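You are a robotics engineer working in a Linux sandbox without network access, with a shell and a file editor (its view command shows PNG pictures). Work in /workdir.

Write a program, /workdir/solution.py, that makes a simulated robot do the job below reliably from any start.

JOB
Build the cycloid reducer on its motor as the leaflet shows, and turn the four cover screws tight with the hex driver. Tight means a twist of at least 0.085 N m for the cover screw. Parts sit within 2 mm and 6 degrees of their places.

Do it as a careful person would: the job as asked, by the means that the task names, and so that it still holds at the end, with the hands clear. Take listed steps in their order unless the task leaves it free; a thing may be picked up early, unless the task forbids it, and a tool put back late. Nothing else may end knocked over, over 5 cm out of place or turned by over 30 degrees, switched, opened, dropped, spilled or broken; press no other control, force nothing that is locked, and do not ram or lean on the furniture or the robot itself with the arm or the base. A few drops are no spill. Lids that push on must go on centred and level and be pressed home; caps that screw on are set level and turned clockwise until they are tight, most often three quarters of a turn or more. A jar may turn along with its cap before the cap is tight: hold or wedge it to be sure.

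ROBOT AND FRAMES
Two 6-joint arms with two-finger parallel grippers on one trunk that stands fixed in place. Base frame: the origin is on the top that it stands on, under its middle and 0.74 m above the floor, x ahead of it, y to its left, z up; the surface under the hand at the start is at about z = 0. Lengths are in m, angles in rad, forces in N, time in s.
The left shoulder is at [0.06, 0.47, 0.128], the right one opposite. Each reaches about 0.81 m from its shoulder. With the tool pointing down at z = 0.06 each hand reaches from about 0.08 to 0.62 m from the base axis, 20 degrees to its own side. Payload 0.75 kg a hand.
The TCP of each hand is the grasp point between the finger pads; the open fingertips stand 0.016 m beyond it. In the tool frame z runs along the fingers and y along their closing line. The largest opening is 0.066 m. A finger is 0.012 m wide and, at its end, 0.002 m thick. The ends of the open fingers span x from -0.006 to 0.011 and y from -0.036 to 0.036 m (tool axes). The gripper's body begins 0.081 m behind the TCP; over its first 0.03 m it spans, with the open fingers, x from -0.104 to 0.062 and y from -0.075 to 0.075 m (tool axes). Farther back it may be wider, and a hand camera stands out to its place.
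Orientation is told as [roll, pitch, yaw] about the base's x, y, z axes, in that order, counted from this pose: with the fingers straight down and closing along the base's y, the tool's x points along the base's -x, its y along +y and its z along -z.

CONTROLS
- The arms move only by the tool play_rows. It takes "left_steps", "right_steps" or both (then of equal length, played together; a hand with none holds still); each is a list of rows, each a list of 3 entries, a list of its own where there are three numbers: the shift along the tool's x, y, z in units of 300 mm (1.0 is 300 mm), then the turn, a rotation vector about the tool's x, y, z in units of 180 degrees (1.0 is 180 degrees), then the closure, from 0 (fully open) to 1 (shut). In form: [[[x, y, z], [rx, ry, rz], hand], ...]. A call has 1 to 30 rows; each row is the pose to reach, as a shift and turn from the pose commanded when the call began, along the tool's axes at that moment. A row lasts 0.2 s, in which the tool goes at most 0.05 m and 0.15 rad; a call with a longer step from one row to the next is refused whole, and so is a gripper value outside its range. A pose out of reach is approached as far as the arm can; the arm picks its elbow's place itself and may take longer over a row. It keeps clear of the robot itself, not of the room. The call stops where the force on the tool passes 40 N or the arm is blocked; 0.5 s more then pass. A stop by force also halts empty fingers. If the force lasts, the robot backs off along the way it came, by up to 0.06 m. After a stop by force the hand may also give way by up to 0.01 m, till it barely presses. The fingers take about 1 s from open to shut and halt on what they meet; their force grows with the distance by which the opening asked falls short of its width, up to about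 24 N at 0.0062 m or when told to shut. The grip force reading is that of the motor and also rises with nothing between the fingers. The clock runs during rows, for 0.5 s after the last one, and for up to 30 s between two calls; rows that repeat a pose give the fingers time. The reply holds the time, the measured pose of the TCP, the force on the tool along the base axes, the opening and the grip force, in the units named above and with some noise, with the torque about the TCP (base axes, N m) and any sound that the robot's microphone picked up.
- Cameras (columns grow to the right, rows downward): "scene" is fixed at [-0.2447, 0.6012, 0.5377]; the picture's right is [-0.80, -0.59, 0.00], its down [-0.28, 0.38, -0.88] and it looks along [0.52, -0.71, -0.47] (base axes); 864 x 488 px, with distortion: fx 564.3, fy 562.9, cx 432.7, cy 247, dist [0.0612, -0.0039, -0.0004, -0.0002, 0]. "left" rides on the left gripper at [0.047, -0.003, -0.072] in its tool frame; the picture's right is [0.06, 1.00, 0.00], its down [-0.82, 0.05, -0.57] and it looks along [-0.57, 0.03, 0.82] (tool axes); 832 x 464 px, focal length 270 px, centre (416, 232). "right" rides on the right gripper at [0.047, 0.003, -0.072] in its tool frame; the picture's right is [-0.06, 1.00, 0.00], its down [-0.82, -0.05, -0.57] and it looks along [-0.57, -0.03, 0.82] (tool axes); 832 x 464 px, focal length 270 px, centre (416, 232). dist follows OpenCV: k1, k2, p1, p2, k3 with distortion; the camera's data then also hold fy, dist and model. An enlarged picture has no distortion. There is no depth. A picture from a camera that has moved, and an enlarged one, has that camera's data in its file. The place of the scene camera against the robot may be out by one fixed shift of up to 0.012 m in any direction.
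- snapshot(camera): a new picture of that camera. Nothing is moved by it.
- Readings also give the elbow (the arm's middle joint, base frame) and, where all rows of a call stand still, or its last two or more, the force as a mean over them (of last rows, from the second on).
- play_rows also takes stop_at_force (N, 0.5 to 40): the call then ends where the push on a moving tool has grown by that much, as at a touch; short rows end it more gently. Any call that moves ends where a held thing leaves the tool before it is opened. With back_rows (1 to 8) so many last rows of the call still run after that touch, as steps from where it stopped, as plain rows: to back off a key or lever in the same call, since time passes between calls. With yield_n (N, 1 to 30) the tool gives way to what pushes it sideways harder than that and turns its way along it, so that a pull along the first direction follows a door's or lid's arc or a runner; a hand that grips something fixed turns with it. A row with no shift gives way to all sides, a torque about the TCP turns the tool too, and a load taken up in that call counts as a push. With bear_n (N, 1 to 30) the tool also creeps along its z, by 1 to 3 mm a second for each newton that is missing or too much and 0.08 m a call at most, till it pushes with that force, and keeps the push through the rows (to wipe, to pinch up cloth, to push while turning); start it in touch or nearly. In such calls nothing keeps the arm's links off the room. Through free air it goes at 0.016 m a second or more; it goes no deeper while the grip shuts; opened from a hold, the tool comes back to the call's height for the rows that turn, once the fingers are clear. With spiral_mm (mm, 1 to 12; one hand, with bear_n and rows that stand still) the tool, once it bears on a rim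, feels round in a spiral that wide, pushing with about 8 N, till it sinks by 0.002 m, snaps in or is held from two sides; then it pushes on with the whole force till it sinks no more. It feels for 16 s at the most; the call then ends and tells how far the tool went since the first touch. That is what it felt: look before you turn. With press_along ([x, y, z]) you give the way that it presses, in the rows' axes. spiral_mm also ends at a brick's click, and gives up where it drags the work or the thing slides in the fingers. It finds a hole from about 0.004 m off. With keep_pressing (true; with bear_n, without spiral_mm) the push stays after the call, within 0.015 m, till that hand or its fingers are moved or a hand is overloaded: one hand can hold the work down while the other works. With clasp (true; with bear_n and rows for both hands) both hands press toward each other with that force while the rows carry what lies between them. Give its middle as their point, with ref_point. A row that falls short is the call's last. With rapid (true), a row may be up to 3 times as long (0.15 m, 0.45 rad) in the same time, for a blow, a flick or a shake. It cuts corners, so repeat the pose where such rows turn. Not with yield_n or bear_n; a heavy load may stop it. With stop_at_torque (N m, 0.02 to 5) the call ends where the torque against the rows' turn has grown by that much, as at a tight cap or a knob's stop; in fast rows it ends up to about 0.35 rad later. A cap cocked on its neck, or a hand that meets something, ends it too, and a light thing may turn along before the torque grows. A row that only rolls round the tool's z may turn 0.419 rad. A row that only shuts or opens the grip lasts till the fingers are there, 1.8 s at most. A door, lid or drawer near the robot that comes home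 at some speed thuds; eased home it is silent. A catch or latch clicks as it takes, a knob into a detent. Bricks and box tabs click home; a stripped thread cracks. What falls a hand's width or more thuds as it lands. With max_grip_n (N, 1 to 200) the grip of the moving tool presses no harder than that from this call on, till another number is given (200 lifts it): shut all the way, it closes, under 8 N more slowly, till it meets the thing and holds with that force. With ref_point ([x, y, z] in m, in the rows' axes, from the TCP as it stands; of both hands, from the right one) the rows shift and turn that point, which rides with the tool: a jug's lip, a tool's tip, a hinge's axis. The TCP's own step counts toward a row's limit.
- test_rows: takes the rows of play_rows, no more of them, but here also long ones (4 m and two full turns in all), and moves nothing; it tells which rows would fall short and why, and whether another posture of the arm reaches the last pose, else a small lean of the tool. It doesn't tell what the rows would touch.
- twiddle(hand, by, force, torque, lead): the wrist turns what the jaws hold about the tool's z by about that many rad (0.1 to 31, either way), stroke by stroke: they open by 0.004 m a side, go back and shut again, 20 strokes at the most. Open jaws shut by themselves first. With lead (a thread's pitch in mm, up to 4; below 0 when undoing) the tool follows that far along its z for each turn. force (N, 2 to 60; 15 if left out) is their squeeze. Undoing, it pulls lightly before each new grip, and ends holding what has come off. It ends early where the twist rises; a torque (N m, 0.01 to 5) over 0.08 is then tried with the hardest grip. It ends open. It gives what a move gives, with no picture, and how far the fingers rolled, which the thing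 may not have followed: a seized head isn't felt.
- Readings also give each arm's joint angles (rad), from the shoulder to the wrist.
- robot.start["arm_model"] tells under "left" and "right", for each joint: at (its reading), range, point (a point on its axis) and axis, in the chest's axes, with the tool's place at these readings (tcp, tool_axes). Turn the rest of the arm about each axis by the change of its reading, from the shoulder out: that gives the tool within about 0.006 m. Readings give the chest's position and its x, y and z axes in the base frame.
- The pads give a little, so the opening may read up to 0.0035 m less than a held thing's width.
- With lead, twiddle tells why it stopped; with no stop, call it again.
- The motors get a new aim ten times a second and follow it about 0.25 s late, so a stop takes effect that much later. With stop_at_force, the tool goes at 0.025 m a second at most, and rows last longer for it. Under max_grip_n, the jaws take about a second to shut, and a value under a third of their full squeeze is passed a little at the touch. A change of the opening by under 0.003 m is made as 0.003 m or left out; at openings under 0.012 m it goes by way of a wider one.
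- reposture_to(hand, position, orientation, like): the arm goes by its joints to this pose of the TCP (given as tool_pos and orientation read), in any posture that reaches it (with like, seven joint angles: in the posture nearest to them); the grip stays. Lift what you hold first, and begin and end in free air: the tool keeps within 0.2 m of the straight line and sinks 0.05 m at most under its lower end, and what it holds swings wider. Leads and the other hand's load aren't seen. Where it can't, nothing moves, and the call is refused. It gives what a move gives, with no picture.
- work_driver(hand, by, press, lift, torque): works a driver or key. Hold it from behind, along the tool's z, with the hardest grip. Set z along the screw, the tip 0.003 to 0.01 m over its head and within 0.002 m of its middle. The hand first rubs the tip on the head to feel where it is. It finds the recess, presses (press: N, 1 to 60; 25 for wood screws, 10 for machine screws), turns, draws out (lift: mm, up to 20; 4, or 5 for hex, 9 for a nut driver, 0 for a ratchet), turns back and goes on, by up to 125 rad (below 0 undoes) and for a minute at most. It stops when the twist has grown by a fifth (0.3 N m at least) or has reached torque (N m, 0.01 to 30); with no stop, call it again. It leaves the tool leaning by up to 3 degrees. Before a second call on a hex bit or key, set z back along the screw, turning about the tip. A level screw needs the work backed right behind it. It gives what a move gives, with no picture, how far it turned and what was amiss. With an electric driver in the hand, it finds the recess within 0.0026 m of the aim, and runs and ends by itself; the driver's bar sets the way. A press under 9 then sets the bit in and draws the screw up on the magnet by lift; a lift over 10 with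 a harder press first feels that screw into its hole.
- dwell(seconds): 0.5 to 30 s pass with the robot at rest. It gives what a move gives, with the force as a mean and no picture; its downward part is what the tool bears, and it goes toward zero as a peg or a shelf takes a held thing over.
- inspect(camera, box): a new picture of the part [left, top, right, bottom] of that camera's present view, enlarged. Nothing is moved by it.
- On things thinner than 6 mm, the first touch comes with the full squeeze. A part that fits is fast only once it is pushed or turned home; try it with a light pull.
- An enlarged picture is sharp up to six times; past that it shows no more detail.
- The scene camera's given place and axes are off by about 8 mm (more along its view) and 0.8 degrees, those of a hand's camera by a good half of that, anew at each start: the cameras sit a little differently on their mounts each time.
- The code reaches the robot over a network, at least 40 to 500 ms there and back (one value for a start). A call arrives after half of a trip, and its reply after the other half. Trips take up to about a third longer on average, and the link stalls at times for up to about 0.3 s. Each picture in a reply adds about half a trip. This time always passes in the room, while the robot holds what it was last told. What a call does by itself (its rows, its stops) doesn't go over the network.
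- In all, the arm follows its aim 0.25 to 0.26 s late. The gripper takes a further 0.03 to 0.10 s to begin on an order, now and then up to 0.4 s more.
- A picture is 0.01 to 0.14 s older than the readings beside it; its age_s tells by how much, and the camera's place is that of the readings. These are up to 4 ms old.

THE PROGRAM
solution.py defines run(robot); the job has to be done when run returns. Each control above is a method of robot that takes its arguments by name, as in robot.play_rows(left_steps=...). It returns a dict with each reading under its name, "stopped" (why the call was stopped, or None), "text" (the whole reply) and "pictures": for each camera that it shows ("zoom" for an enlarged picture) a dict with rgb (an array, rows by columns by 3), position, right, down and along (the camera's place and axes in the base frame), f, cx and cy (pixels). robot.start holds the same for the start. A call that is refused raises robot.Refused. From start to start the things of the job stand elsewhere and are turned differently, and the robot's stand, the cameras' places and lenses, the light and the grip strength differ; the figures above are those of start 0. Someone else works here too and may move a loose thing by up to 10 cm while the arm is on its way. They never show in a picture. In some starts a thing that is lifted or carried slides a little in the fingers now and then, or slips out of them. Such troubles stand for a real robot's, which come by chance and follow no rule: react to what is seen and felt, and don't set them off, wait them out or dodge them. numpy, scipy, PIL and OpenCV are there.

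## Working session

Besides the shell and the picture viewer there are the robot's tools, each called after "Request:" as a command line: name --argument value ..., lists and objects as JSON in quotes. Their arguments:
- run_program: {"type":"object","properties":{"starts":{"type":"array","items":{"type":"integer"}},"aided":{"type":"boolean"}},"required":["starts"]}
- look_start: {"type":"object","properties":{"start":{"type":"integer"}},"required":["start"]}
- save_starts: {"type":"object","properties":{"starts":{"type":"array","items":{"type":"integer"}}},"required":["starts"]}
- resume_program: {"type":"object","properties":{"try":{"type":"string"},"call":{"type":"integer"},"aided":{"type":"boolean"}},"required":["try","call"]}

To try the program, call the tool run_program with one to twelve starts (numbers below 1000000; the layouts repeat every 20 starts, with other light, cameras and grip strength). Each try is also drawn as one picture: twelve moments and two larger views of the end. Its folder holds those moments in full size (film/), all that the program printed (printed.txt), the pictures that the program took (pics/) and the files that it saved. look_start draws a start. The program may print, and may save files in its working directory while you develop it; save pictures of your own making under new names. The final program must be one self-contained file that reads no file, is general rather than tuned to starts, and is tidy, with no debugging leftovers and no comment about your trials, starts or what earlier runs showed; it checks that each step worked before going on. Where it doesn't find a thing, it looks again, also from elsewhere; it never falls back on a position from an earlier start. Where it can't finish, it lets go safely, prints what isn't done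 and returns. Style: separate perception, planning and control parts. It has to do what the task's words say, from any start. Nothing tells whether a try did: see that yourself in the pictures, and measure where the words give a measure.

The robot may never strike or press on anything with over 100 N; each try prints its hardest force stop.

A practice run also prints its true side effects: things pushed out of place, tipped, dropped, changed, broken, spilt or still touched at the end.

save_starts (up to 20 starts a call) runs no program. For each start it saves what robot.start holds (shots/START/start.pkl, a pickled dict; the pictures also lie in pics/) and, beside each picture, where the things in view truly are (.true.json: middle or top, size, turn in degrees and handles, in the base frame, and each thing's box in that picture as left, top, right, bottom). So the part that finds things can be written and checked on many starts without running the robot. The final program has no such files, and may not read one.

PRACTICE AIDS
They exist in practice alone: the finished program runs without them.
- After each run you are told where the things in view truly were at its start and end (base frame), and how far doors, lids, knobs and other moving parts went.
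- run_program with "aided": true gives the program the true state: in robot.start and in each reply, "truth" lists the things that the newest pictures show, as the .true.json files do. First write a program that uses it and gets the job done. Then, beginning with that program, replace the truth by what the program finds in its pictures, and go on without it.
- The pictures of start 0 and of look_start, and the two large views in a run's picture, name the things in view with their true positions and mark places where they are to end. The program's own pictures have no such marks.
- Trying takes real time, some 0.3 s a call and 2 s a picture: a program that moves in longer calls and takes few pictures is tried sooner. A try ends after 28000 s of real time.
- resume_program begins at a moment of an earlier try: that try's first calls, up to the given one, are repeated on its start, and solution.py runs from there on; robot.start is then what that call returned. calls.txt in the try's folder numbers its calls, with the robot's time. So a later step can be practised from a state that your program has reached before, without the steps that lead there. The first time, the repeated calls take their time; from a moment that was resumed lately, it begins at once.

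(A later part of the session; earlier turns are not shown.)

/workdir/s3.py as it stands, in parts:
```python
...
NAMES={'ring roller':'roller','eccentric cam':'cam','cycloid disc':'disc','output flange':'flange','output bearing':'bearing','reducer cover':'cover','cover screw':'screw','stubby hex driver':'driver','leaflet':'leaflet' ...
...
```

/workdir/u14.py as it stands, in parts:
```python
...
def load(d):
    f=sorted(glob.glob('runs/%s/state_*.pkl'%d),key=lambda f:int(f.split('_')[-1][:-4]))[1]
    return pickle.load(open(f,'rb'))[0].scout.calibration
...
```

```bash
cd /workdir && cat src/e3_grasp.py src/e4_drive.py src/g_cell.py
```

```text
# ======================================================================================
# Planning: views and grasps
# ======================================================================================

TIP_CORNERS = np.array([[8.6, 0, 17.0], [-1.25, 0, 16.7]]) * MM
FULL_OPENING = 0.066
STRADDLE = 0.032
PLAY = 0.009
HOVER = 0.035
CLEAR = 0.018

# Shifts (x, y) and turns, in steps, to try one after the other where something does not go in.
MISSES = np.array([(0, 0, 0), (0, 0, 0), (1, 0, 1), (-1, 0, -1), (0, 1, -1), (0, -1, 1),
                   (1.4, 1.4, 0), (-1.4, -1.4, 0), (1.4, -1.4, 2), (-1.4, 1.4, -2)])

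Grasp = collections.namedtuple("Grasp", "hand width cost")
Plan = collections.namedtuple("Plan", "cost arm grasp target", defaults=(math.inf, None, None, None))


def vantage(chain, mount, point, rotation, distance, off_axis=14 * DEG):
    """The joint angles at which the camera sees the point from this distance, clear of the fingers."""
    sight = mount[:3, 3] + distance * np.array([-math.sin(off_axis), 0, math.cos(off_axis)])
    return chain.reach(pose(point - rotation @ sight, rotation))


def survey_postures(chain, aside):
    """Postures from which one arm's camera covers its half of the bench, moved outward by aside."""
    postures = []
    for x, y, yaw, pitch in ((0.16, 0.22, 0, 0.42), (0.22, 0.22, 0, 0.2), (0.3, 0.22, 0, 0.05), (0.37, 0.22, 0, -0.12),
                             (0.42, 0.22, 0, -0.3), (0.27, 0.16, -1.1, -0.15)):
        options = (chain.reach(pose([x, (y + aside) * chain.outward, 0.32], hand_rotation(yaw * chain.outward, pitch - less)))
                   for less in (0, 0.08, 0.16, 0.24, 0.32))
        postures += [angles for angles in options if strain(chain, angles) < math.inf][:1]
    return postures


def choose_vantage(obstacles, arm, point, distance, pitches, setbacks):
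    """An easy posture from which the arm has a free view of the point, or None."""
    options = []
    for rank, pitch in enumerate(pitches):
        for yaw in YAWS:
            angles = vantage(arm.chain, arm.mount, point, hand_rotation(yaw, pitch), distance)
            if strain(arm.chain, angles) < math.inf:
                cost = strain(arm.chain, angles) + setback_cost(setbacks, arm, arm.chain.true_hand(angles))
                options.append((cost + 0.1 * rank + 0.1 * abs(angles[5]), angles))
    for _, angles in sorted(options, key=lambda option: option[0]):
        eye = apply(arm.chain.true_hand(angles), arm.mount[:3, 3])
        if obstacles.arm_gap(arm.chain, angles, FULL_OPENING) > 0.02 and not obstacles.hides(point, eye):
            return angles
    return None


def tips_below_pad(rotation):
    return ((PAD - TIP_CORNERS) @ rotation.T)[:, 2].max()


def upright_grasp(kind, yaw, pitch):
    """The hand in the frame of a standing part."""
    rotation = hand_rotation(yaw, pitch)
    return pose((kind.floor + tips_below_pad(rotation)) * UP - rotation @ PAD, rotation)


def grasps(kind, placement, rough):
    """The ways to take a part that rests in this pose.  Rough ones do for moving it but not for fitting it."""
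    axis = placement[:3, 2]
    if axis[2] > 0.9:
        return [Grasp(upright_grasp(kind, yaw, pitch), kind.width, 0.8 * abs(pitch))
                for pitch in np.array([0, -12, 12, -24, 24, -36, 36, -46]) * DEG for yaw in YAWS]
    floor = apply(placement, kind.points)[:, 2].min()
    ways = [(180, -40, 0.0), (180, -32, 0.4), (180, -46, 0.3), (0, 32, 1.2)]
    if rough:
        ways += [(yaw + flip, pitch, 0.5 * abs(pitch) * DEG + cost) for yaw, cost in ((0, 0), (90, 0.7), (25, 1), (-25, 1))
                 for flip in (0, 180) for pitch in (0, -15, 15, -30, 30, -42)]
    found = []
    for yaw, pitch, cost in ways:
        rotation, lengthwise = hand_rotation(heading(axis) + yaw * DEG, pitch * DEG), yaw % 180 == 90
        centre = apply(placement, kind.middle if lengthwise else kind.hold * UP)
        pad = np.array([*centre[:2], max(centre[2], floor + 0.3 * MM + tips_below_pad(rotation))])
        pad -= (pad[2] - centre[2]) * math.tan(pitch * DEG) * level(heading(axis) + yaw * DEG)
        width = kind.height if lengthwise else kind.width
        found.append(Grasp(inverse(placement) @ pose(pad - rotation @ PAD, rotation), width, cost))
    return sorted(found, key=lambda grasp: grasp.cost)


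def approach_cost(obstacles, chain, hand, opening, rise):
    """How awkward it is to come straight down to this pose from rise above it; inf where it can't be done."""
    cost, postures = 0.0, []
    for lift in (rise, 0, rise / 2):
        postures.append(chain.reach(shifted(hand, lift * UP)))
        cost = max(cost, strain(chain, postures[-1]))
        if cost == math.inf or np.abs(postures[0] - postures[-1]).max() > 0.8:
            return math.inf
    depth = -hand_spheres(round(opening, 3))[:, 2]
    wanted, spare = np.interp(depth, (-0.017, 0.0, 0.08), (0.001, 0.003, 0.007)), math.inf
    for lift in (0.0012, 0.012, rise):
        spare = min(spare, (obstacles.hand_gaps(shifted(hand, lift * UP), opening) / wanted).min())
        if spare < 0.3:
            return math.inf
    if obstacles.arm_gap(chain, postures[0], opening) < 0.001:
        return math.inf
    return cost + 1.5 * max(0.0, 1.5 - spare) ** 2 + 0.1 * abs(postures[1][3])


class Planner:
    """Chooses arm, grasp and target for moving one thing.  setbacks are (arm, hand pose) that went wrong."""

    def __init__(self, scene, arms, thing, setbacks):
        self.scene, self.arms, self.thing, self.kind, self.setbacks = scene, arms, thing, thing.kind, setbacks
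        self.obstacles, self.known = scene.obstacles(thing), {}

    def cost(self, arm, hand, width, rise):
        key = arm.side, width, rise, (hand.round(4) + 0.0).tobytes()
            self.known[key] = approach_cost(self.obstacles, arm.chain, hand, width + PLAY, rise)
            if self.known[key] < math.inf:
                self.known[key] += setback_cost(self.setbacks, arm, hand)

    def best_target(self, arm, grasp, targets, rise, start, bound=math.inf):
        """targets are (extra cost, pose), the cheapest first; start is the posture that the arm comes from."""
        best = Plan(bound)
        for extra, target in targets:
            if extra >= best.cost:
                break
            cost = extra + self.cost(arm, target @ grasp.hand, grasp.width, rise)
            if cost < best.cost:
                cost += 0.05 * norm(arm.chain.reach(target @ grasp.hand) - start)
                best = min(best, Plan(cost, arm, grasp, target), key=lambda plan: plan.cost)
        return best

    def transfer(self, placement, targets, rise, rough=False, bound=math.inf):
        """The cheapest way from this pose to one of the targets in one grasp; no arm if none is under the bound."""
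        best = Plan(bound)
        for grasp in grasps(self.kind, placement, rough):
            if grasp.cost + targets[0][0] >= best.cost:
                break
            for arm in self.arms:
                hand = placement @ grasp.hand
                cost = grasp.cost + self.cost(arm, hand, grasp.width, HOVER)
                if cost < best.cost:
                    plan = self.best_target(arm, grasp, targets, rise, arm.chain.reach(hand), best.cost - cost)
                    best = plan._replace(cost=plan.cost + cost) if plan.arm else best
        return best

    def free_places(self):
        """Places on the bench with room all round, the roomiest first."""
        grid = np.array([(x, y, 0) for x in np.arange(0.1, 0.5, 0.01) for y in np.arange(-0.4, 0.41, 0.01)])
        room = np.minimum(*(self.obstacles.distances(grid + (0, 0, z)).min(0) + z / 2 for z in (0.002, 0.05)))
        merit = np.minimum(room - self.kind.size, 0.06) - 0.05 * np.linalg.norm(grid - (0.25, 0, 0), axis=1)
        places = []
        while len(places) < 14 and merit.max() > 0.004:
            places.append(grid[merit.argmax()])
            merit[np.linalg.norm(grid - places[-1], axis=1) < 0.07] = -1
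        return places

    def resting_poses(self):
        """Poses on the free places that differ from the present one by a turn about the vertical alone."""
        tilt = min(self.kind.tilts, key=lambda tilt: abs(math.cos(tilt) - self.thing.pose[2, 2]))
        own = Rotation.from_matrix(self.thing.pose[:3, :3]).as_euler("ZYZ")[2] if tilt else 0.0
        return [self.kind.resting(place, yaw, tilt) @ pose(rotation=rot_z(own))
                for place in self.free_places() for yaw in YAWS[::2]]

    def relay(self, targets, rise, bound):
        """The cheapest way to a place on the bench from where the thing can go on to one of the targets."""
        stops = [(self.transfer(stop, targets, rise, bound=bound).cost, stop) for stop in self.resting_poses()]
        stops = sorted((stop for stop in stops if stop[0] < bound), key=lambda stop: stop[0])
        return self.transfer(self.thing.pose, stops, HOVER, True, bound) if stops else Plan()

    def targets(self, seat):
        return [(0.0, seat @ turn) for turn in self.kind.turns()]

    def direct(self, seat, rise):
        return self.transfer(self.thing.pose, self.targets(seat), rise)

    def plan(self, seat, rise):
        """A plan, and whether it ends at the seat."""
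        direct = self.direct(seat, rise)
        relay = self.relay(self.targets(seat), rise, min(direct.cost, 12) - 1) if direct.cost > 1.8 else Plan()
        return (relay, False) if relay.arm else (direct, True)

    def put_away(self, arm):
        """Where on the bench this arm can leave the thing that it holds."""
        grasp = Grasp(inverse(arm.held), arm.opening, 0.0)
        return self.best_target(arm, grasp, [(0.0, stop) for stop in self.resting_poses()], HOVER, arm.angles)

    def press(self, seat):
        """How to set both fingertips on the top of a ring, to either side of its shaft."""
        plans = []
        for pitch in np.array([0, -10, -20]) * DEG:
            rotation = hand_rotation(0, pitch)
            hand = pose(self.kind.height * UP - rotation @ TIP_CORNERS.mean(0), rotation)
            for arm in self.arms:
                costs = [(approach_cost(self.obstacles, arm.chain, target @ hand, STRADDLE, 0.06), target)
                         for _, target in self.targets(seat)]
                cost, target = min(costs, key=lambda pair: pair[0])
                cost += 3 * abs(pitch) + norm(arm.chain.shoulder - seat[:3, 3]) + setback_cost(self.setbacks, arm, target @ hand)
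                plans.append(Plan(cost, arm, Grasp(hand, STRADDLE, 0.0), target) if cost < math.inf else Plan())
        return min(plans, key=lambda plan: plan.cost)


def setback_cost(setbacks, arm, hand):
    return sum(2.5 * math.exp(-norm(difference(hand, other) / np.repeat((0.06, 0.6), 3)) ** 2)
               for culprit, other in setbacks if culprit is arm)


# ======================================================================================
# Planning: the driver's grasp and its strokes
# ======================================================================================

SIXTH = 60 * DEG


def driver_grasp(yaw, lean):
    """The hand in the driver's frame, on two flats of the handle, with the camera on the lower side."""
    rotation = hand_rotation(yaw, -lean)
    return pose(DRIVER.hold * UP - rotation @ HANDLE_PAD, rotation)


def straightened(held, straight, share):
    """The driver's pose in the hand, swung part of the way back to a former direction about the fingers' hold."""
    return turned(held, HANDLE_PAD, share * rot_vector(turn_onto(held[:3, 2], straight[:3, 2])))


def stroke_span(obstacles, chain, held, head):
    """The least and the greatest yaw of the widest stroke that the arm can make on this screw head, or None."""
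    yaws = np.arange(120) * 6 * DEG
    postures = []
    for yaw in yaws[:60]:
        low, high = (chain.reach(pose(head + lift * UP, rot_z(yaw)) @ inverse(held)) for lift in (-0.004, 0.012))
        easy = max(strain(chain, low), strain(chain, high)) < 1.5
        postures.append(low if easy and obstacles.arm_gap(chain, low, DRIVER.width) > 0.012 else None)
    best, first = (0.0, 0.0), 0
    for k, (before, here) in enumerate(zip(postures * 2, (postures * 2)[1:]), 1):
        if before is None or here is None or np.abs(here - before).max() > 0.3:
            first = k
        best = max(best, (yaws[first], yaws[k]), key=lambda span: span[1] - span[0])
    sixths = min(int((best[1] - best[0] - 14 * DEG) // SIXTH), 4)
    return tuple(sum(best) / 2 + way * (sixths * SIXTH + 5 * DEG) / 2 for way in (-1, 1)) if sixths > 0 else None


def plan_driver(obstacles, arms, placement, heads, setbacks):
    """The arm and grasp that serve the first of these screw heads, and the others as well as may be."""
    best = Plan()
    for arm in arms:
        for lean in np.array([15, 24, 30, 36, 42]) * DEG:
            hands = [driver_grasp(k * SIXTH, lean) for k in range(6)]
            costs = [approach_cost(obstacles, arm.chain, placement @ hand, DRIVER.width + PLAY, 0.07)
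                     + setback_cost(setbacks, arm, placement @ hand) for hand in hands]
            if min(costs) < math.inf:
                hand = hands[np.argmin(costs)]
                strokes = [stroke_span(obstacles, arm.chain, inverse(hand), head) for head in heads]
                cost = min(costs) + sum(2 * (1 + lean) / (span[1] - span[0]) if span else 4 for span in strokes)
                if strokes[0] and cost < best.cost:
                    best = Plan(cost, arm, Grasp(hand, DRIVER.width, 0.0))
    return best


# ======================================================================================
# Control: both arms in the scene, and going to look at things
# ======================================================================================


class Cell:
    """Both arms, what they know of the scene, and the hand poses at which something went wrong."""

    def __init__(self, robot):
        self.arms = [Arm(robot, "left"), Arm(robot, "right")]
        self.scene, self.setbacks, self.active = Scene(), [], self.arms[0]

    def planner(self, thing):
        return Planner(self.scene, self.arms, thing, self.setbacks)

    def park(self, arm):
        if not arm.parked:
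            self.active = arm
            home = pose([0.3, 0.44 * arm.chain.outward, 0.32], hand_rotation(0))
            arm.travel(self.scene.obstacles(arm.load), arm.posture(home))
            arm.parked = True

    def go(self, arm, angles):
        """Takes one arm to these joint angles, with the other out of its way."""
        self.park(self.arms[arm is self.arms[0]])
        self.active = arm
        arm.travel(self.scene.obstacles(arm.load), angles)


class Scout:
    """Takes the cameras to where they see what is needed, and keeps the scene up to date."""

    WIDE = [187, 0, 645, 255.4]
    FAR_VIEWS = [(0, -0.2, 0.27), (0.8, -0.1, 0.27), (-0.8, -0.1, 0.27), (0, -0.5, 0.29)]
    NEAR_VIEWS = [(0, -0.6, 0.19), (0.7, -0.5, 0.2), (1.2, -0.6, 0.19), (1.6, 0, 0.19), (0.5, 0.3, 0.2), (0, 0, 0.17),
                  (-0.5, 0.3, 0.2), (-1.6, 0, 0.19), (-1.2, -0.6, 0.19), (-0.7, -0.5, 0.2)]

    def __init__(self, cell):
        self.cell, self.scene = cell, cell.scene
        self.calibration = Calibration([arm.chain for arm in cell.arms])
        self.surveys = 0

    def survey(self):
        """Pictures of the whole bench, each time from other places, as (arm, joint angles, view)."""
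        aside, self.surveys = (0, 0.06, -0.03, 0.12)[self.surveys % 4], self.surveys + 1
        shots = []
        for arm in sorted(self.cell.arms, key=lambda arm: arm.parked):
            for angles in survey_postures(arm.chain, aside):
                self.cell.go(arm, angles)
                arm.grip(FULL_OPENING)
                view = arm.picture(self.WIDE)
                shots.append((arm, arm.angles, view))
        return shots

    @staticmethod
    def views(shots):
        """The views, placed by what is known of the arms by now."""
        for arm, angles, view in shots:
            view.camera = arm.chain.true_hand(angles) @ arm.mount
        return [view for _, _, view in shots]

    def find_mount(self, arm):
        for x, y in ((0.3, 0.44), (0.24, 0.3), (0.34, 0.34), (0.2, 0.2), (0.3, 0.2)):
            self.cell.go(arm, arm.posture(pose([x, y * arm.chain.outward, 0.32], hand_rotation(0, 0.15))))
            if arm.find_mount():
                return
        raise Trouble("the %s camera doesn't make out its fingers" % arm.side)

    def calibrate(self, arm, motor, vantages):
        """Looks at the motor, believed to be at this pose, from several sides; tells how often it was made out."""
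        shape, obstacles, before = motor_shape(), self.scene.obstacles(), self.calibration.count(arm.chain)
        for yaw, pitch, distance in vantages:
            rotation = hand_rotation(heading(motor[:3, 3] - arm.chain.shoulder) + yaw, pitch)
            angles = vantage(arm.chain, arm.mount, motor[:3, 3], rotation, distance)
            if strain(arm.chain, angles) < 0.5 and obstacles.arm_gap(arm.chain, angles, FULL_OPENING) > 0.015:
                self.cell.go(arm, angles)
                reach, sweep = ((0.055, 6.2), (0.02, 0.2), (0.008, 0.1))[min(self.calibration.count(arm.chain), 2)]
                view = arm.look(motor[:3, 3], 0.067 + reach)
                fit = fit_motor(view, shape, motor, reach, sweep)
                if fit.share > 0.45:
                    self.calibration.add(arm.chain, arm.angles, fit)
                    motor = self.calibration.motor
        return self.calibration.count(arm.chain) - before

    def get_bearings(self):
        """Finds the cameras' seats, the arms' errors, the fixtures and the parts."""
        arms = self.cell.arms
        for arm in arms:
            self.find_mount(arm)
        for _ in range(4):
            shots = self.survey()
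            for _, place in spot(self.views(shots), "motor")[:2]:
                for arm in sorted(arms, key=lambda arm: arm.parked):
                    if self.calibration.count(arm.chain) < 2:
                        known = self.calibration.motor
                        self.calibrate(arm, shifted(place, PLATE_HEIGHT * UP) if known is None else known, self.FAR_VIEWS)
            if all(self.calibration.count(arm.chain) for arm in arms) and self.scene.find_fixtures(self.views(shots)):
                break
        else:
            raise Trouble("the motor, the driver, the rack or the leaflet was not found")
        self.scene.fixtures["motor"] = self.calibration.motor
        if not all([self.calibrate(arm, self.calibration.motor, self.NEAR_VIEWS) for arm in arms]):
            raise Trouble("the motor was not made out from close by")
        self.scene.fixtures["motor"] = self.calibration.motor
        self.scene.find_fixtures(self.views(shots))
        self.scene.find_parts(self.views(shots))

    def face(self, arms, point, distance, pitches):
        """Takes the first of these arms that can see the point to where it does."""
        for arm in arms:
            angles = choose_vantage(self.scene.obstacles(), arm, point, distance, pitches, self.cell.setbacks)
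            if angles is not None:
                self.cell.go(arm, angles)
                arm.grip(FULL_OPENING)
                return arm
        raise Trouble("no clear view of [%.2f, %.2f]" % tuple(point[:2]))

    def observe(self, arms, thing):
        """Measures the pose of a thing that rests somewhere."""
        kind = thing.kind
        pitches = (-0.75, -0.6, -0.45) if kind in (FLANGE, DRIVER) else (0, -0.2, 0.2, -0.4, 0.4, -0.6)
        top = apply(thing.pose, kind.points)[:, 2].max()
        arm = self.face(arms, np.array([*thing.middle[:2], top + MM]), 0.13 + 1.2 * min(kind.size, 0.05), pitches)
        fit = fit_fallen(arm.look(thing.middle, kind.size + 0.014), kind, thing.pose, 0.012)
        if fit.share < 0.55:
            raise Trouble("the %s is not where it was seen" % kind.name)
        thing.pose = fit.pose

    def check_hold(self, arm):
        """Measures how the load lies in the fingers."""
        kind = arm.load.kind
        view = arm.look(apply(arm.hand @ arm.held, kind.middle), kind.size + 0.008)
        for play in (1, 2.5):
            fit = fit_held(view, kind, arm.hand, arm.held, play)
            if fit.share > 0.7:
                break
        if fit.share < 0.5:
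            raise Trouble("the %s does not lie in the fingers as it should" % kind.name)
        arm.held = inverse(arm.hand) @ fit.pose

    def sight(self, arm, seat):
        """A view of a seat on the motor, and that seat's pose as this arm finds it in its present posture."""
        motor = self.scene.fixtures["motor"]
        view = arm.look(apply(motor, seat[:3, 3]), 0.055)
        for block in placed(arm.load.kind.slabs, arm.hand @ arm.held) if arm.load else ():
            view.block(view.project(slab_points([block])), view.f / 100)
        fit = fit_assembly(view, self.scene.assembly(), motor)
        return view, (fit.pose if fit.share > 0.4 and fit.count > 100 else motor) @ seat
```

```bash
cd /workdir && cat src/i_drive.py src/z_run.py dev.py; cat solution.py
```

```text
# ======================================================================================
# Control: driving the screws
# ======================================================================================

THREAD_PITCH = 1.0 * MM
SOCKET_DEPTH = 3.3 * MM
TIGHT_TORQUE = 0.15


class Driver:
    """Works the hex driver stroke by stroke."""

    def __init__(self, cell, scout, fitter):
        self.cell, self.scene, self.scout, self.fitter = cell, cell.scene, scout, fitter
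        self.home, self.first_hold = None, None

    @property
    def arm(self):
        return next((arm for arm in self.cell.arms if arm.load), None)

    def equip(self, screws):
        """Sees to it that an arm holds the driver in a way that suits the first of these screws."""
        tool, heads = self.scene.tool, [screw.top for screw in screws]
        obstacles = self.scene.obstacles(tool)
        if self.arm and (self.slipped() or not stroke_span(obstacles, self.arm.chain, self.arm.held, heads[0])):
            self.stow()
        if not self.arm:
            plan = plan_driver(obstacles, self.cell.arms, tool.pose, heads, self.cell.setbacks)
            self.scout.observe([plan.arm] if plan.arm else self.cell.arms, tool)
            plan = plan_driver(obstacles, self.cell.arms, tool.pose, heads, self.cell.setbacks)
            if plan.arm is None:
                raise Trouble("no way to bring the driver to the screw")
            self.home = tool.pose
            self.fitter.take(plan.arm, tool, plan.grasp)
            self.home = tool.pose
            self.scout.check_hold(plan.arm)
            self.first_hold = plan.arm.held

    def slipped(self):
        moved = inverse(self.first_hold) @ self.arm.held
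        return angle_between(moved[:3, 2], UP) > 7 * DEG or abs(moved[2, 3]) > 0.012

    def stow(self):
        """Puts the driver back into its stand as it stood."""
        arm, tool = self.arm, self.scene.tool
        self.cell.go(arm, arm.posture(shifted(self.home, (STAND_DEPTH + CLEAR) * UP) @ inverse(arm.held)))
        self.fitter.insert(arm, lambda: self.home, STAND_DEPTH, 0.004)
        self.fitter.release(arm)
        self.fitter.check_seat(arm, tool, self.home, [0])

    def sight(self, screw, yaw):
        """Measures a screw's head from beside the driver; gives its top, and its height over the tight place."""
        arm, motor = self.arm, self.scene.fixtures["motor"]
        hand = pose(screw.top, rot_z(yaw)) @ inverse(arm.held)
        ahead = unit((screw.top - apply(hand, arm.mount[:3, 3])) * (1, 1, 0))
        self.cell.go(arm, arm.posture(shifted(hand, 0.022 * UP - 0.03 * ahead + 0.014 * np.cross(UP, ahead))))
        self.scout.check_hold(arm)
        place = inverse(motor) @ screw.pose
        _, tight = self.scout.sight(arm, pose([*place[:2, 3], TIGHT_HEIGHT]))
        fit = fit_seated(arm.look(screw.top, 0.02), SCREW, tight, np.arange(0, 0.008, 0.0015))
        if fit.share < 0.35:
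            raise Trouble("a screw's head is not to be seen")
        height = fit.pose[2, 3] - tight[2, 3]
        screw.pose = motor @ pose([*place[:2, 3], TIGHT_HEIGHT + height])
        return apply(fit.pose, SCREW.height * UP), height

    def postures(self, top, stations, held=None):
        """For each (yaw, height of the tip over the head), the arm's joint angles."""
        grasp = inverse(self.arm.held if held is None else held)
        return [self.arm.posture(pose(top + height * UP, rot_z(yaw)) @ grasp) for yaw, height in stations]

    def stroke(self, top, start, end):
        """Sets the bit into the socket and turns it from start toward end.

        Gives where the tip was after setting, its depth after turning, the yaw reached and whether the twist stopped it.
        """
        arm = self.arm
        arm.sink(pose(top, rot_z(start)) @ inverse(arm.held), 0.004)
        self.scout.check_hold(arm)
        tip, arm.sought = arm.held[:3, 3], arm.angles
        stations = [(start, z * MM) for z in (3, 1, -1, -2, -2)] + [(start + a * DEG, -2 * MM) for a in (0, 3, 1, -2, -5)]
        arm.move(self.postures(top, stations), np.r_[0, 0, 0, 3, 7, [10] * 5], tip)
        first = apply(arm.hand, tip)
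        inside = top[2] - first[2] > 0.002
        held = straightened(arm.held, self.first_hold, 0.4) if inside else arm.held
        yaws, stopped = np.linspace(start - 5 * DEG, end, math.ceil((start - end) / 0.12))[1:], False
        try:
            arm.move(self.postures(top, [(yaw, -2 * MM) for yaw in yaws], held), 6 if inside else 10, tip,
                     stop_at_torque=TIGHT_TORQUE)
        except Stopped as stop:
            if "torque" not in str(stop):
                raise
            end, stopped = min(yaws, key=lambda yaw: abs(wrap(yaw - heading((arm.hand @ held)[:3, 0])))), True
            end += wrap(heading((arm.hand @ held)[:3, 0]) - end)
        depth = top[2] - apply(arm.hand, tip)[2]
        arm.move(self.postures(top, [(end + 2 * DEG, z * MM) for z in (-2, -2, 2, 6, 10, 14)]), np.r_[4, [0] * 5], tip)
        return first, depth, end, stopped

    def tighten(self, screws):
        """Turns the first of these screws till the twist has stopped the hand twice and the head is down."""
        screw, top, stops, misses, bias = screws[0], None, 0, 0, np.zeros(3)
        for _ in range(70):
            if top is None:
                self.equip(screws)
                span = stroke_span(self.scene.obstacles(self.scene.tool), self.arm.chain, self.arm.held, screw.top)
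                if not span:
                    raise Trouble("no room to turn the driver")
                low, high = span
                yaw = start = end = high
                top, height = self.sight(screw, start)
                if stops >= 2 and height < 0.0012:
                    screw.tight = True
                    return
                self.cell.go(self.arm, self.postures(top, [(start, 0.016)])[0])
            aim = top + bias + 1.2 * MM * MISSES[misses % len(MISSES)] * (1, 1, 0)
            if yaw != start:
                turn = np.linspace(yaw, start, math.ceil(abs(start - yaw) / 0.135) + 1)
                self.arm.move(self.postures(aim, [(between_yaw, 0.015) for between_yaw in turn]))
            first, depth, yaw, stopped = self.stroke(aim, start, low)
            if depth > 0.002:
                top = top - UP * ((start - yaw) / (2 * math.pi) * THREAD_PITCH + 0.0)
                bias += 0.4 * (first - top - bias) * (1, 1, 0) if top[2] - first[2] > 0.001 else 0
                stops, misses = stops + 1 if stopped else 0, 0
            else:
                misses += 1
            start = high - (high - yaw - 4 * DEG) % SIXTH
            if stops >= 2 or misses % 2 == 0 < misses or self.slipped():
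                top = None
        raise Trouble("a screw does not get tight")


# ======================================================================================
# The job
# ======================================================================================


class Job:
    def __init__(self, robot):
        self.robot, self.cell = robot, Cell(robot)
        self.scene, self.scout = self.cell.scene, Scout(self.cell)
        self.fitter = Fitter(self.cell, self.scout)
        self.driver = Driver(self.cell, self.scout, self.fitter)
        self.unsure = False

    def persist(self, step, tries):
        """Runs a step; after trouble it backs off and tries again."""
        for _ in range(tries):
            try:
                return step()
            except (Trouble, self.robot.Refused) as trouble:
                print("Trying again, since", trouble)
                with contextlib.suppress(Trouble, self.robot.Refused):
                    self.back_off()
        raise Trouble("too many tries")

    def back_off(self):
        """Remembers where it went wrong, and lifts the hand off whatever it touches."""
        arm, self.unsure = self.cell.active, True
        self.cell.setbacks.append((arm, arm.hand))
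        if arm.load and arm.opening < 0.6 * arm.load.kind.width:
            arm.load.pose, arm.load = arm.load.pose, None
        if not arm.load:
            arm.grip(max(arm.opening, FULL_OPENING * (1 - arm.closure)) + PLAY * (arm.closure == 1))
        if arm.hand[2, 3] < 0.25:
            arm.rise(HOVER)

    def empty_hands(self):
        for arm in self.cell.arms:
            if arm.load is self.scene.tool and arm.load:
                self.driver.stow()
            elif arm.load:
                plan = self.cell.planner(arm.load).put_away(arm)
                if plan.arm is None:
                    raise Trouble("no place to set the %s down" % arm.load.kind.name)
                self.fitter.set_down(arm, plan.target)

    def fit_next(self, kind):
        self.empty_hands()
        if self.unsure or not self.scene.loose(kind):
            self.scene.find_parts(self.scout.views(self.scout.survey()))
            self.unsure = False
        if not self.scene.loose(kind):
            raise Trouble("no %s is to be seen" % kind.name)
        self.fitter.fit(self.scene.next_seat(kind))

    def build(self):
        self.persist(self.scout.get_bearings, 3)
        for kind in PARTS:
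            while len(self.scene.seated(kind)) < kind.count:
                self.cell.setbacks.clear()
                self.persist(lambda: self.fit_next(kind), 10)
        screws = [screw for screw in self.scene.seated(SCREW) if not screw.tight]
        while screws:
            self.persist(lambda: self.driver.tighten(screws), 6)
            screws.pop(0)

    def leave(self):
        self.empty_hands()
        for arm in sorted(self.cell.arms, key=lambda arm: arm is not self.cell.active):
            self.cell.park(arm)

    def undone(self):
        missing = ["%d of %d %s not fitted" % (kind.count - len(self.scene.seated(kind)), kind.count, kind.name)
                   for kind in PARTS if len(self.scene.seated(kind)) < kind.count]
        slack = SCREW.count - sum(screw.tight for screw in self.scene.seated(SCREW))
        return (missing + ["%d screws not tight" % slack] * (slack > 0)
                + ["the %s still in the hand" % arm.load.kind.name for arm in self.cell.arms if arm.load])


def run(robot):
    job = Job(robot)
    with contextlib.suppress(Trouble):
        job.build()
    with contextlib.suppress(Trouble):
        job.persist(job.leave, 4)
    print("Not done: " + "; ".join(job.undone()) if job.undone() else "The reducer is built and its screws are tight.")
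"""dev harness: logs, overlays, resumable state"""
import os,sys,pickle,time,traceback,copy
import sol
from sol import *
from s3 import NAMES
np.set_printoptions(linewidth=200,suppress=True,precision=1)
def mmdeg(t): return np.round(np.asarray(t)*[1000,1000,1000,57.3,57.3,57.3],1)
G=dict(calls=0,t=0,truth=[],n=0,depth=0,t0=time.time(),reply=None,trouble=0)
def log(*a):
    with open('log.txt','a') as f: print('[%d %.0fs]'%(G['calls'],G['t'])+' '*G['depth'],*a,file=f)
class Spy:
    def __init__(s,r): s.r=r;s.start=r.start;s.Refused=r.Refused
    def __getattr__(s,k):
        if k.startswith('__'): raise AttributeError(k)
        def f(**kw):
            G['calls']+=1;r=getattr(s.r,k)(**kw);G['t']=r.get('time',G['t'])
            if 'truth' in r and r.get('pictures'): G['truth']=r['truth']
            if 'left_force' in r: G['reply']=r
            x=[l for l in r['text'].split('\n') if l and not l.startswith(('stops so far','time','left_','right_','chest','left joints','right joints'))]
            if x and k!='inspect': log('TEXT',k,' | '.join(x)[:300])
            return r
        return f
def overlay(view,shape,T,im=None,col=(255,0,255),r=12):
    im=view.rgb[...,::-1].copy() if im is None else im
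    cs,_=cv2.findContours(view.blocked,cv2.RETR_LIST,cv2.CHAIN_APPROX_SIMPLE);cv2.drawContours(im,cs,-1,(0,160,255),1)
    _,px,_=visible_edges(view,shape,T)
    for u in px: cv2.circle(im,tuple(np.round((u-0.5)*16).astype(int).tolist()),r,col,-1,cv2.LINE_AA,4)
    return im
def vstate(s):
    d={k:v for k,v in s.__dict__.items() if k not in('colours','_blurred','rgb','blocked')}
    d['jpg']=cv2.imencode('.jpg',s.rgb,[1,97,cv2.IMWRITE_JPEG_SAMPLING_FACTOR,cv2.IMWRITE_JPEG_SAMPLING_FACTOR_444])[1];d['png']=cv2.imencode('.png',s.blocked)[1];return d
def vload(s,d):
    s.__dict__.update(d);s.rgb=cv2.imdecode(s.__dict__.pop('jpg'),1);s.blocked=cv2.imdecode(s.__dict__.pop('png'),0);s._blurred={}
View.__getstate__=vstate;View.__setstate__=vload
def kind_named(n): return getattr(sol,n.upper())
Kind.__reduce__=lambda s:(kind_named,(s.name,))
def terr(kind,T):
    c=apply(T,kind.middle);ts=[t for t in G['truth'] if NAMES.get(t['name'])==kind.name]
    if not ts: return ''
    t=min(ts,key=lambda t:norm(c-t['centre']));s='true-err %s'%((c-t['centre'])*1000)
    if kind.period and kind is not DRIVER: s+=' yaw %.1f'%(wrap(heading(T[:3,0])-(t['yaw']+{'cam':0,'cover':0}.get(kind.name,30))*DEG,kind.period)/DEG)
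    return s+' tilt %s'%t['tilt']
nest=[0]
def spyfit(name,describe):
    old=getattr(sol,name)
    def f(*a,**kw):
        nest[0]+=1;t=time.process_time()
        try: r=old(*a,**kw)
        finally: nest[0]-=1
        if nest[0]==0:
            G['n']+=1;view,shape,guess,kind=describe(*a);os.makedirs('fits',exist_ok=True);fn='fits/%03d_%s%s'%(G['n'],name[4:],'_'+kind.name if kind else '')
            cv2.imwrite(fn+'.jpg',overlay(view,shape,r.pose));pickle.dump((name,a,kw,r.pose,G['truth']),open(fn+'.pkl','wb'))
            c=kind.middle if kind else np.zeros(3)
            log(fn[5:],'%.2f/%d'%(r.share,r.count),mmdeg(difference(r.pose@pose(c),guess@pose(c))),terr(kind,r.pose) if kind else '','%.1fs'%(time.process_time()-t))
        return r
    setattr(sol,name,f)
def spy(cls,name,before=None,after=None):
    old=getattr(cls,name)
    def f(*a,**kw):
        if before: log(name,before(*a,**kw))
        G['depth']+=1
        try: r=old(*a,**kw)
        finally: G['depth']-=1
        if after: log(name,'->',after(r,*a,**kw))
        return r
    setattr(cls,name,f)
def force(A): return 'F%s'%G['reply'][A.side+'_force']
def lean(H): return 'lean %.0f'%(math.acos(min(1,-H[2,2]))/DEG)
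def install():
    spyfit('fit_fingers',lambda v,h,o:(v,finger_shape(o),h,None))
    spyfit('fit_motor',lambda v,s,g,*r:(v,s,g,None))
    spyfit('fit_resting',lambda v,k,p,*a:(v,k.shape,p,k))
    spyfit('fit_fallen',lambda v,k,p,*a:(v,k.shape,p,k))
    spyfit('fit_held',lambda v,k,h,g,*a:(v,k.shape,h@g,k))
    spyfit('fit_assembly',lambda v,s,m,*a:(v,s,m,None))
    spyfit('fit_seated',lambda v,k,s,*a:(v,head_shape() if k is SCREW else k.shape,s,k))
    spy(Arm,'sink',after=lambda r,A,H,h:'%s trim %s'%(mmdeg(difference(A.hand,shifted(H,h*UP))),A.trim[:3]*1000))
    spy(Arm,'lower',after=lambda r,A,H,*a:'%s %s'%(mmdeg(difference(A.hand,H)),force(A)))
    spy(Arm,'wiggle',after=lambda r,A,*a:'z %.1f %s'%(A.hand[2,3]*1000,force(A)))
    spy(Fitter,'take',lambda s,A,t,g:'%s %s at %s %s cost %.1f'%(A.side,t.kind.name,np.round(t.middle*1000),lean(t.pose@g.hand),g.cost),lambda r,s,A,*a:'w %.1f'%(A.opening*1000))
    spy(Fitter,'set_down',lambda s,A,T:T[:3,3]*1000)
    spy(Fitter,'insert',lambda s,A,*a:'%s %s'%(A.side,lean(A.hand)))
    spy(Fitter,'press_home',lambda s,t,*a:'',lambda r,*a:r.side)
    spy(Fitter,'fit',lambda s,seat:'===== %s %d'%(seat.kind.name,len(s.scene.seated(seat.kind))))
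    spy(Scene,'find_parts',after=lambda r,s,v:'%s'%{k.name:len(s.loose(k)) for k in PARTS if s.loose(k)})
    spy(Scene,'find_fixtures',after=lambda r,s,v:'%s %s'%(r,{k:(np.round(p[:2,3]*1000).tolist(),round(heading(p[:3,0])/DEG)) for k,p in s.fixtures.items()}))
    spy(Driver,'stroke',after=lambda r,s,top,a,b,*x:'%.0f>%.0f first %s depth %.1f end %.0f %s top %.1f held %s T %s'%(a/DEG,b/DEG,(r[0]-top)*1000,r[1]*1000,r[2]/DEG,r[3],top[2]*1000,mmdeg(pose_twist(inverse(s.first_hold)@s.arm.held))[[0,1,2,4]],[t['foot_top_z'][1] for t in G['truth'] if t['name']=='cover screw' and norm(np.array(t['centre'][:2])-top[:2])<.01]))
    spy(Driver,'stow',lambda s:'')
    spy(Driver,'tighten',lambda s,sc:'===== %d left'%len(sc))
    old=Job.back_off
    def back_off(s):
        G['trouble']+=1;log('TROUBLE',repr(sys.exc_info()[1]));
        if G['trouble']>G.get('max_trouble',99): raise SystemExit_()
        return old(s)
    Job.back_off=back_off
    oldp=Job.persist
    def persist(s,step,tries):
        r=s.robot;s.robot=None
        for A in s.cell.arms: A.robot=None
        pickle.dump((s,G['n']),open('state_%d.pkl'%G['calls'],'wb'));s.robot=r
        for A in s.cell.arms: A.robot=r
        if G.get('until') and G['until'](s): raise SystemExit_()
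        return oldp(s,step,tries)
    Job.persist=persist
class SystemExit_(Exception): pass
def go(robot,state=None,body=None,**kw):
    G.update(kw);install();robot=Spy(robot)
    try:
        if state is None: sol.run(robot)
        else:
            job,G['n']=pickle.load(open(state,'rb'));job.robot=robot
            for A in job.cell.arms: A.robot=robot
            G['calls']=int(state.split('_')[-1][:-4])
            if body: body(job)
            else:
                job.scout.get_bearings=lambda:None;Job_=sol.Job;sol.Job=lambda r:job
                sol.run(robot)
    except SystemExit_: print('stopped by dev')
    except Exception: log(traceback.format_exc());print(traceback.format_exc()[-600:])
    print('calls',G['calls'],'sim %.0f'%G['t'],'real %.0f'%(time.time()-G['t0']),'troubles',G['trouble'])
import sys
sys.path.insert(0,'/workdir')
import dev
from dev import *
def body(job):
    job.scout.get_bearings();rng=np.random.default_rng(0)
    for kind,off in ((ROLLER,1.8),(CAM,1.3),(DISC,1.0)):
        seat=job.scene.next_seat(kind);arm,place=job.fitter.fetch(seat);thing=arm.load;entry={ROLLER:.021,CAM:.016,DISC:.017}[kind]
        for trial in range(15):
            method='ABC'[trial%3];a=(trial//3)*2*math.pi/5
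            job.scout.check_hold(arm);target=job.scout.sight(arm,place)[1];pt=arm.held[:3,3]
            hand=target@inverse(arm.held);off_hand=shifted(hand,off*MM*level(a));t0=G['t']
            arm.sink(off_hand,seat.entry+.003)
            arm.glide(shifted(off_hand,(entry-.002)*UP),.0015)
            def st(): 
                d=difference(arm.hand@arm.held,target);return '(%.1f %.1f %.1f)'%((d[0]*1e3),d[1]*1e3,(d[2]-entry)*1e3)
            def left(): return arm.hand[2,3]-hand[2,3]-entry
            s=st()
            if method=='A':
                for f in (6,12,18):
                    if left()<-.003: break
                    arm.move([arm.posture(shifted(off_hand,(entry-.001)*UP))]*4,np.linspace(f-4.5,f,4),pt);s+=' %d:'%f+st()
            elif method=='B':
                for f,r in ((5,2.5),(8,4)):
                    if left()<-.003: break
                    sizes=np.r_[np.linspace(.3,1,6),np.ones(8),np.linspace(1,0,4)]
                    arm.move([arm.posture(shifted(off_hand,(entry-.001)*UP+z*r*MM*level(k*.8))) for k,z in enumerate(sizes)],f,pt);s+=' %d:'%f+st()
            else:
                down=(-arm.reading[2,:3]).tolist()
                r=arm.note(arm.robot.play_rows(**{arm.side+'_steps':[[[0,0,0],[0,0,0],1.0]]*3},bear_n=10,spiral_mm=4,press_along=down));s+=' '+st()
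                arm.note(arm.robot.play_rows(**{arm.side+'_steps':[[(-np.array(down)*k*.008/.3).tolist(),[0,0,0],1.0] for k in range(1,8)]}));arm.renew_aim();arm.sought=arm.angles;arm.trim=np.zeros(6)
            log('RES',kind.name,arm.side,dev.lean(hand),method,s,'%.0fs'%(G['t']-t0))
            arm.glide(shifted(hand,(seat.entry+CLEAR)*UP),.004)
        if kind is CAM:
            target=job.fitter.insert(arm,lambda:job.scout.sight(arm,place)[1],seat.entry,seat.slack);job.fitter.release(arm);thing.seated=True
        else:
            job.empty_hands()
def run(robot):
    dev.install();r=Spy(robot)
    try: body(Job(r))
    except Exception: log(traceback.format_exc());print(traceback.format_exc()[-400:])
```

```bash
cd /workdir && cat > u20.py <<'E'
import sys,glob
from dev import *
for d in sys.argv[1:]:
    out=[];last=None
    for f in sorted(glob.glob(d+'/fits/*.pkl')):
        name,a,kw,P,truth=pickle.load(open(f,'rb'))
        c=[t for t in truth if NAMES.get(t['name'])=='cam' and t['centre'][2]>0.06 and t['centre'][2]<0.072]
        if c:
            s=(c[0]['yaw'],tuple(c[0]['centre']))
            if s!=last: out.append('%s:%s %s'%(f.split('/')[-1][:-4],s[0],np.round(np.array(s[1])*1000)))
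            last=s
    print(d);print('\n'.join(out))
E
python3 u20.py runs/042_start0 runs/042_start1 runs/042_start3 runs/042_start5 | cut -c1-100; grep -n "===== cam" -A60 runs/042_start3/log.txt | grep -v TEXT | cut -c1-150 | head -90
```

```text
runs/042_start0
077_seated_cam:-92.0 [320. -83.  69.]
083_seated_disc:-89.0 [320. -83.  69.]
103_held_bearing:-90.0 [320. -83.  69.]
runs/042_start1
075_seated_cam:-92.0 [270.  67.  69.]
081_held_disc:-93.0 [270.  67.  69.]
083_held_disc:-94.0 [270.  67.  69.]
085_held_disc:-93.0 [270.  67.  69.]
087_seated_disc:-90.0 [270.  67.  69.]
runs/042_start3
085_seated_cam:-90.0 [320.  17.  69.]
093_held_disc:-91.0 [320.  17.  69.]
099_seated_disc:-99.0 [319.  17.  69.]
114_seated_bearing:-99.0 [320.  17.  69.]
runs/042_start5
078_seated_cam:-89.0 [370. -33.  69.]
169:[385 632s] fit ===== cam 0
170-[388 640s]  080_fallen_cam 0.83/287 [-0.5 -0.6 -1.4 -0.3 -0.2 23.6] true-err [-7.2 -1.4 -1.9] yaw 0.6 tilt 0 0.1s
171-[388 640s]  take left cam at [218. 207.   7.] lean 0 cost 0.0
172-[391 644s]   081_resting_cam 0.89/290 [-0.1 -0.1  0.2 -0.2  0.1 -1.2] true-err [-7.3 -1.5 -1.7] yaw -0.6 tilt 0 0.0s
173-[394 648s]   sink -> [-0.2 -0.3 -0.4  0.  -0.1  0.1] trim [-0.7  0.3 -0.3]
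174-[398 654s]   lower -> [ 0.4  0.2  0.3  0.  -0.1  0.2] F[0.5, -0.5, 4.3]
175-[400 657s]  take -> w 22.8
176-[401 657s]  082_held_cam 0.94/189 [-0.3  0.4 -0.1  1.2  0.3 -0.8] true-err [-6.8 -1.3 -1.8] yaw -1.3 tilt 0 0.0s
177-[402 662s]  insert left lean 1
178-[403 662s]   083_held_cam 0.90/191 [-0.2 -0.  -0.2  0.2 -1.5 -1.4] true-err [-8.9 -1.3 -2.3] yaw -3.7 tilt 1 0.0s
179-[404 662s]   084_assembly 0.57/1565 [-0.4 -0.  -0.4  0.1  0.2 -0.1]  0.1s
180-[407 667s]   sink -> [ 0.1  0.3 -2.1  0.  -0.1  0.1] trim [-0.   0.2  1.1]
181-[409 670s]   lower -> [ 0.4 -1.  26.1 -0.4 -0.   0.1] F[-0.5, -0.3, 7.8]
182-[410 676s]   wiggle -> z 106.6 F[2.2, -0.7, -0.1]
183-[413 680s]   lower -> [ 1.1  0.6 14.9 -0.2  0.1  0.2] F[2.7, -3.6, 11.7]
184-[414 686s]   wiggle -> z 94.7 F[5.3, -5.5, 2.6]
185-[417 690s]   lower -> [ 1.8  1.3  2.3 -0.1  0.   0.5] F[0.7, -0.4, 8.6]
186-[421 694s]  085_seated_cam 0.89/292 [-0.  -0.2 -0.5 -0.2  0.2  3.7] true-err [-8.6 -1.3 -1.4] yaw 3.5 tilt 0 0.0s
187-[421 694s] fit ===== disc 0
188-[424 700s]  086_fallen_disc 0.89/652 [  0.2   1.5  -0.1   0.1   0.  -21. ] true-err [-8.  -0.3 -0.8] yaw 0.0 tilt 0 0.1s
189-[424 700s]  take left disc at [ 30. 145.   8.] lean 0 cost 0.0
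190-[427 707s]   087_resting_disc 0.90/607 [-0.1  0.4 -0.3 -0.3 -0.2  0.1] true-err [-8.1  0.1 -1.1] yaw 0.1 tilt 0 0.1s
191-[430 712s]   sink -> [-0.3  0.2 -1.   0.3 -0.1  0.3] trim [-1.3 -0.6 -0.5]
192-[433 716s]   lower -> [ 0.   0.2  0.1 -0.  -0.  -0.2] F[-1.4, -1.5, 4.4]
193-[435 719s]  take -> w 30.0
194-[436 719s]  088_held_disc 0.85/469 [ 1.7 -1.2  1.1 -0.1  0.3  0.1] true-err [-8.   0.2 -0.7] yaw -0.1 tilt 0 0.1s
195-[437 723s]  insert left lean 0
196-[438 723s]   089_held_disc 0.81/474 [-0.   0.  -0.1  0.   0.  -0. ] true-err [-8.  -0.7 -0.6] yaw -0.1 tilt 0 0.1s
197-[439 723s]   090_assembly 0.60/786 [-0.2  0.2 -0.3  0.1  0.1 -0. ]  0.1s
198-[442 728s]   sink -> [ 0.1  0.3 -0.3 -0.  -0.1 -0.1] trim [-1.  -0.1  0.3]
199-[445 732s]   lower -> [ 0.5  0.2 17.1 -0.3 -0.1 -0.1] F[2.5, -4.6, 14.9]
200-[446 737s]   wiggle -> z 102.6 F[-6.6, 12.6, -2.1]
201-[448 739s]   091_held_disc 0.81/473 [ 0.  -0.   0.   0.  -0.1  0. ] true-err [-8.3 -0.8 -0.7] yaw -0.4 tilt 0 0.1s
202-[449 739s]   092_assembly 0.60/878 [-0.1  0.  -0.2  0.   0.1 -0. ]  0.1s
203-[452 744s]   sink -> [ 0.6  0.4 -1.3  0.1 -0.1 -0.1] trim [-1.5 -0.5  0.6]
204-[455 748s]   lower -> [ 0.  -0.4 17.1 -0.3 -0.1  0.1] F[4.2, -7.2, 13.4]
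205-[456 754s]   wiggle -> z 102.7 F[-1.8, 4.5, -0.3]
206-[458 755s]   093_held_disc 0.80/473 [ 0.   0.   0.1  0.2 -0.1  0. ] true-err [-7.7 -1.2 -0.6] yaw -0.3 tilt 1 0.0s
207-[459 755s]   094_assembly 0.62/883 [-0.1 -0.1 -0.3  0.1  0.1 -0. ]  0.1s
208-[462 760s]   sink -> [ 0.2  0.1  0.2 -0.2 -0.   0.2] trim [-0.9  0.1 -0.8]
209-[465 764s]   lower -> [ 0.2 -0.7 17.1 -0.5 -0.3  0.2] F[3.1, -5.6, 15.5]
210-[466 770s]   wiggle -> z 102.5 F[-5.1, 8.2, -0.6]
211-[468 772s]   095_held_disc 0.81/473 [ 0.   0.   0.1  0.3  0.1 -0. ] true-err [-8.1 -0.9 -0.6] yaw -0.3 tilt 1 0.1s
212-[469 772s]   096_assembly 0.64/836 [-0.3  0.1 -0.3  0.1  0.2 -0. ]  0.1s
213-[472 776s]   sink -> [ 0.2  0.1 -1.1 -0.1  0.3 -0.1] trim [-1.3 -0.5  0.6]
214-[475 780s]   lower -> [ 1.3 -0.5 17.3 -0.7 -0.5  0.2] F[3.5, -6.3, 14.1]
215-[476 786s]   wiggle -> z 102.4 F[-3.0, 4.9, -0.2]
216-[478 787s]   097_held_disc 0.80/473 [ 0.  -0.  -0.   0.1 -0.1  0. ] true-err [-8.  -0.9 -0.9] yaw -0.4 tilt 0 0.0s
217-[479 787s]   098_assembly 0.60/918 [-0.1  0.1 -0.4  0.1  0.1 -0. ]  0.1s
218-[482 792s]   sink -> [-0.1  0.3  0.4 -0.1  0.1  0. ] trim [-0.6  0.4 -0.5]
219-[485 797s]   lower -> [ 1.1 -0.4 17.2 -0.3 -0.4  0.3] F[0.5, -1.6, 10.4]
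220-[486 802s]   wiggle -> z 96.3 F[-1.8, 5.5, -3.3]
221-[490 808s]   lower -> [ 1.7  0.2  0.3 -0.3 -0.3  0.2] F[4.6, -8.0, 12.5]
222-[494 812s]  099_seated_disc 0.88/605 [-0.4  0.6  0.3 -0.2 -0.4 -2. ] true-err [-8.6 -0.4 -0.8] yaw -0.2 tilt 0 0.0s
223-[494 812s] fit ===== flange 0
224-[498 824s]  100_fallen_flange 0.66/521 [  0.4  -1.1  -0.4  -0.3   0.5 -31.9] true-err [-6.9 -1.9 -0.4] yaw 0.1 tilt 0 0.1s
225-[498 824s]  take left flange at [477. 350.  25.] lean 1 cost 0.0
226-[501 829s]   101_resting_flange 0.84/470 [-0.3 -0.3  0.1  0.  -0.3  0. ] true-err [-7.2 -2.2 -0.4] yaw 0.1 tilt 0 0.0s
227-[504 833s]   sink -> [-0.4 -0.2  0.1 -0.1 -0.2 -0.1] trim [-1.2  0.1 -0.2]
228-[510 841s]   lower -> [-0.6  0.6 -1.9  0.3  0.2 -0.1] F[-5.5, 2.0, 0.1]
229-[512 844s]  take -> w 24.3
```

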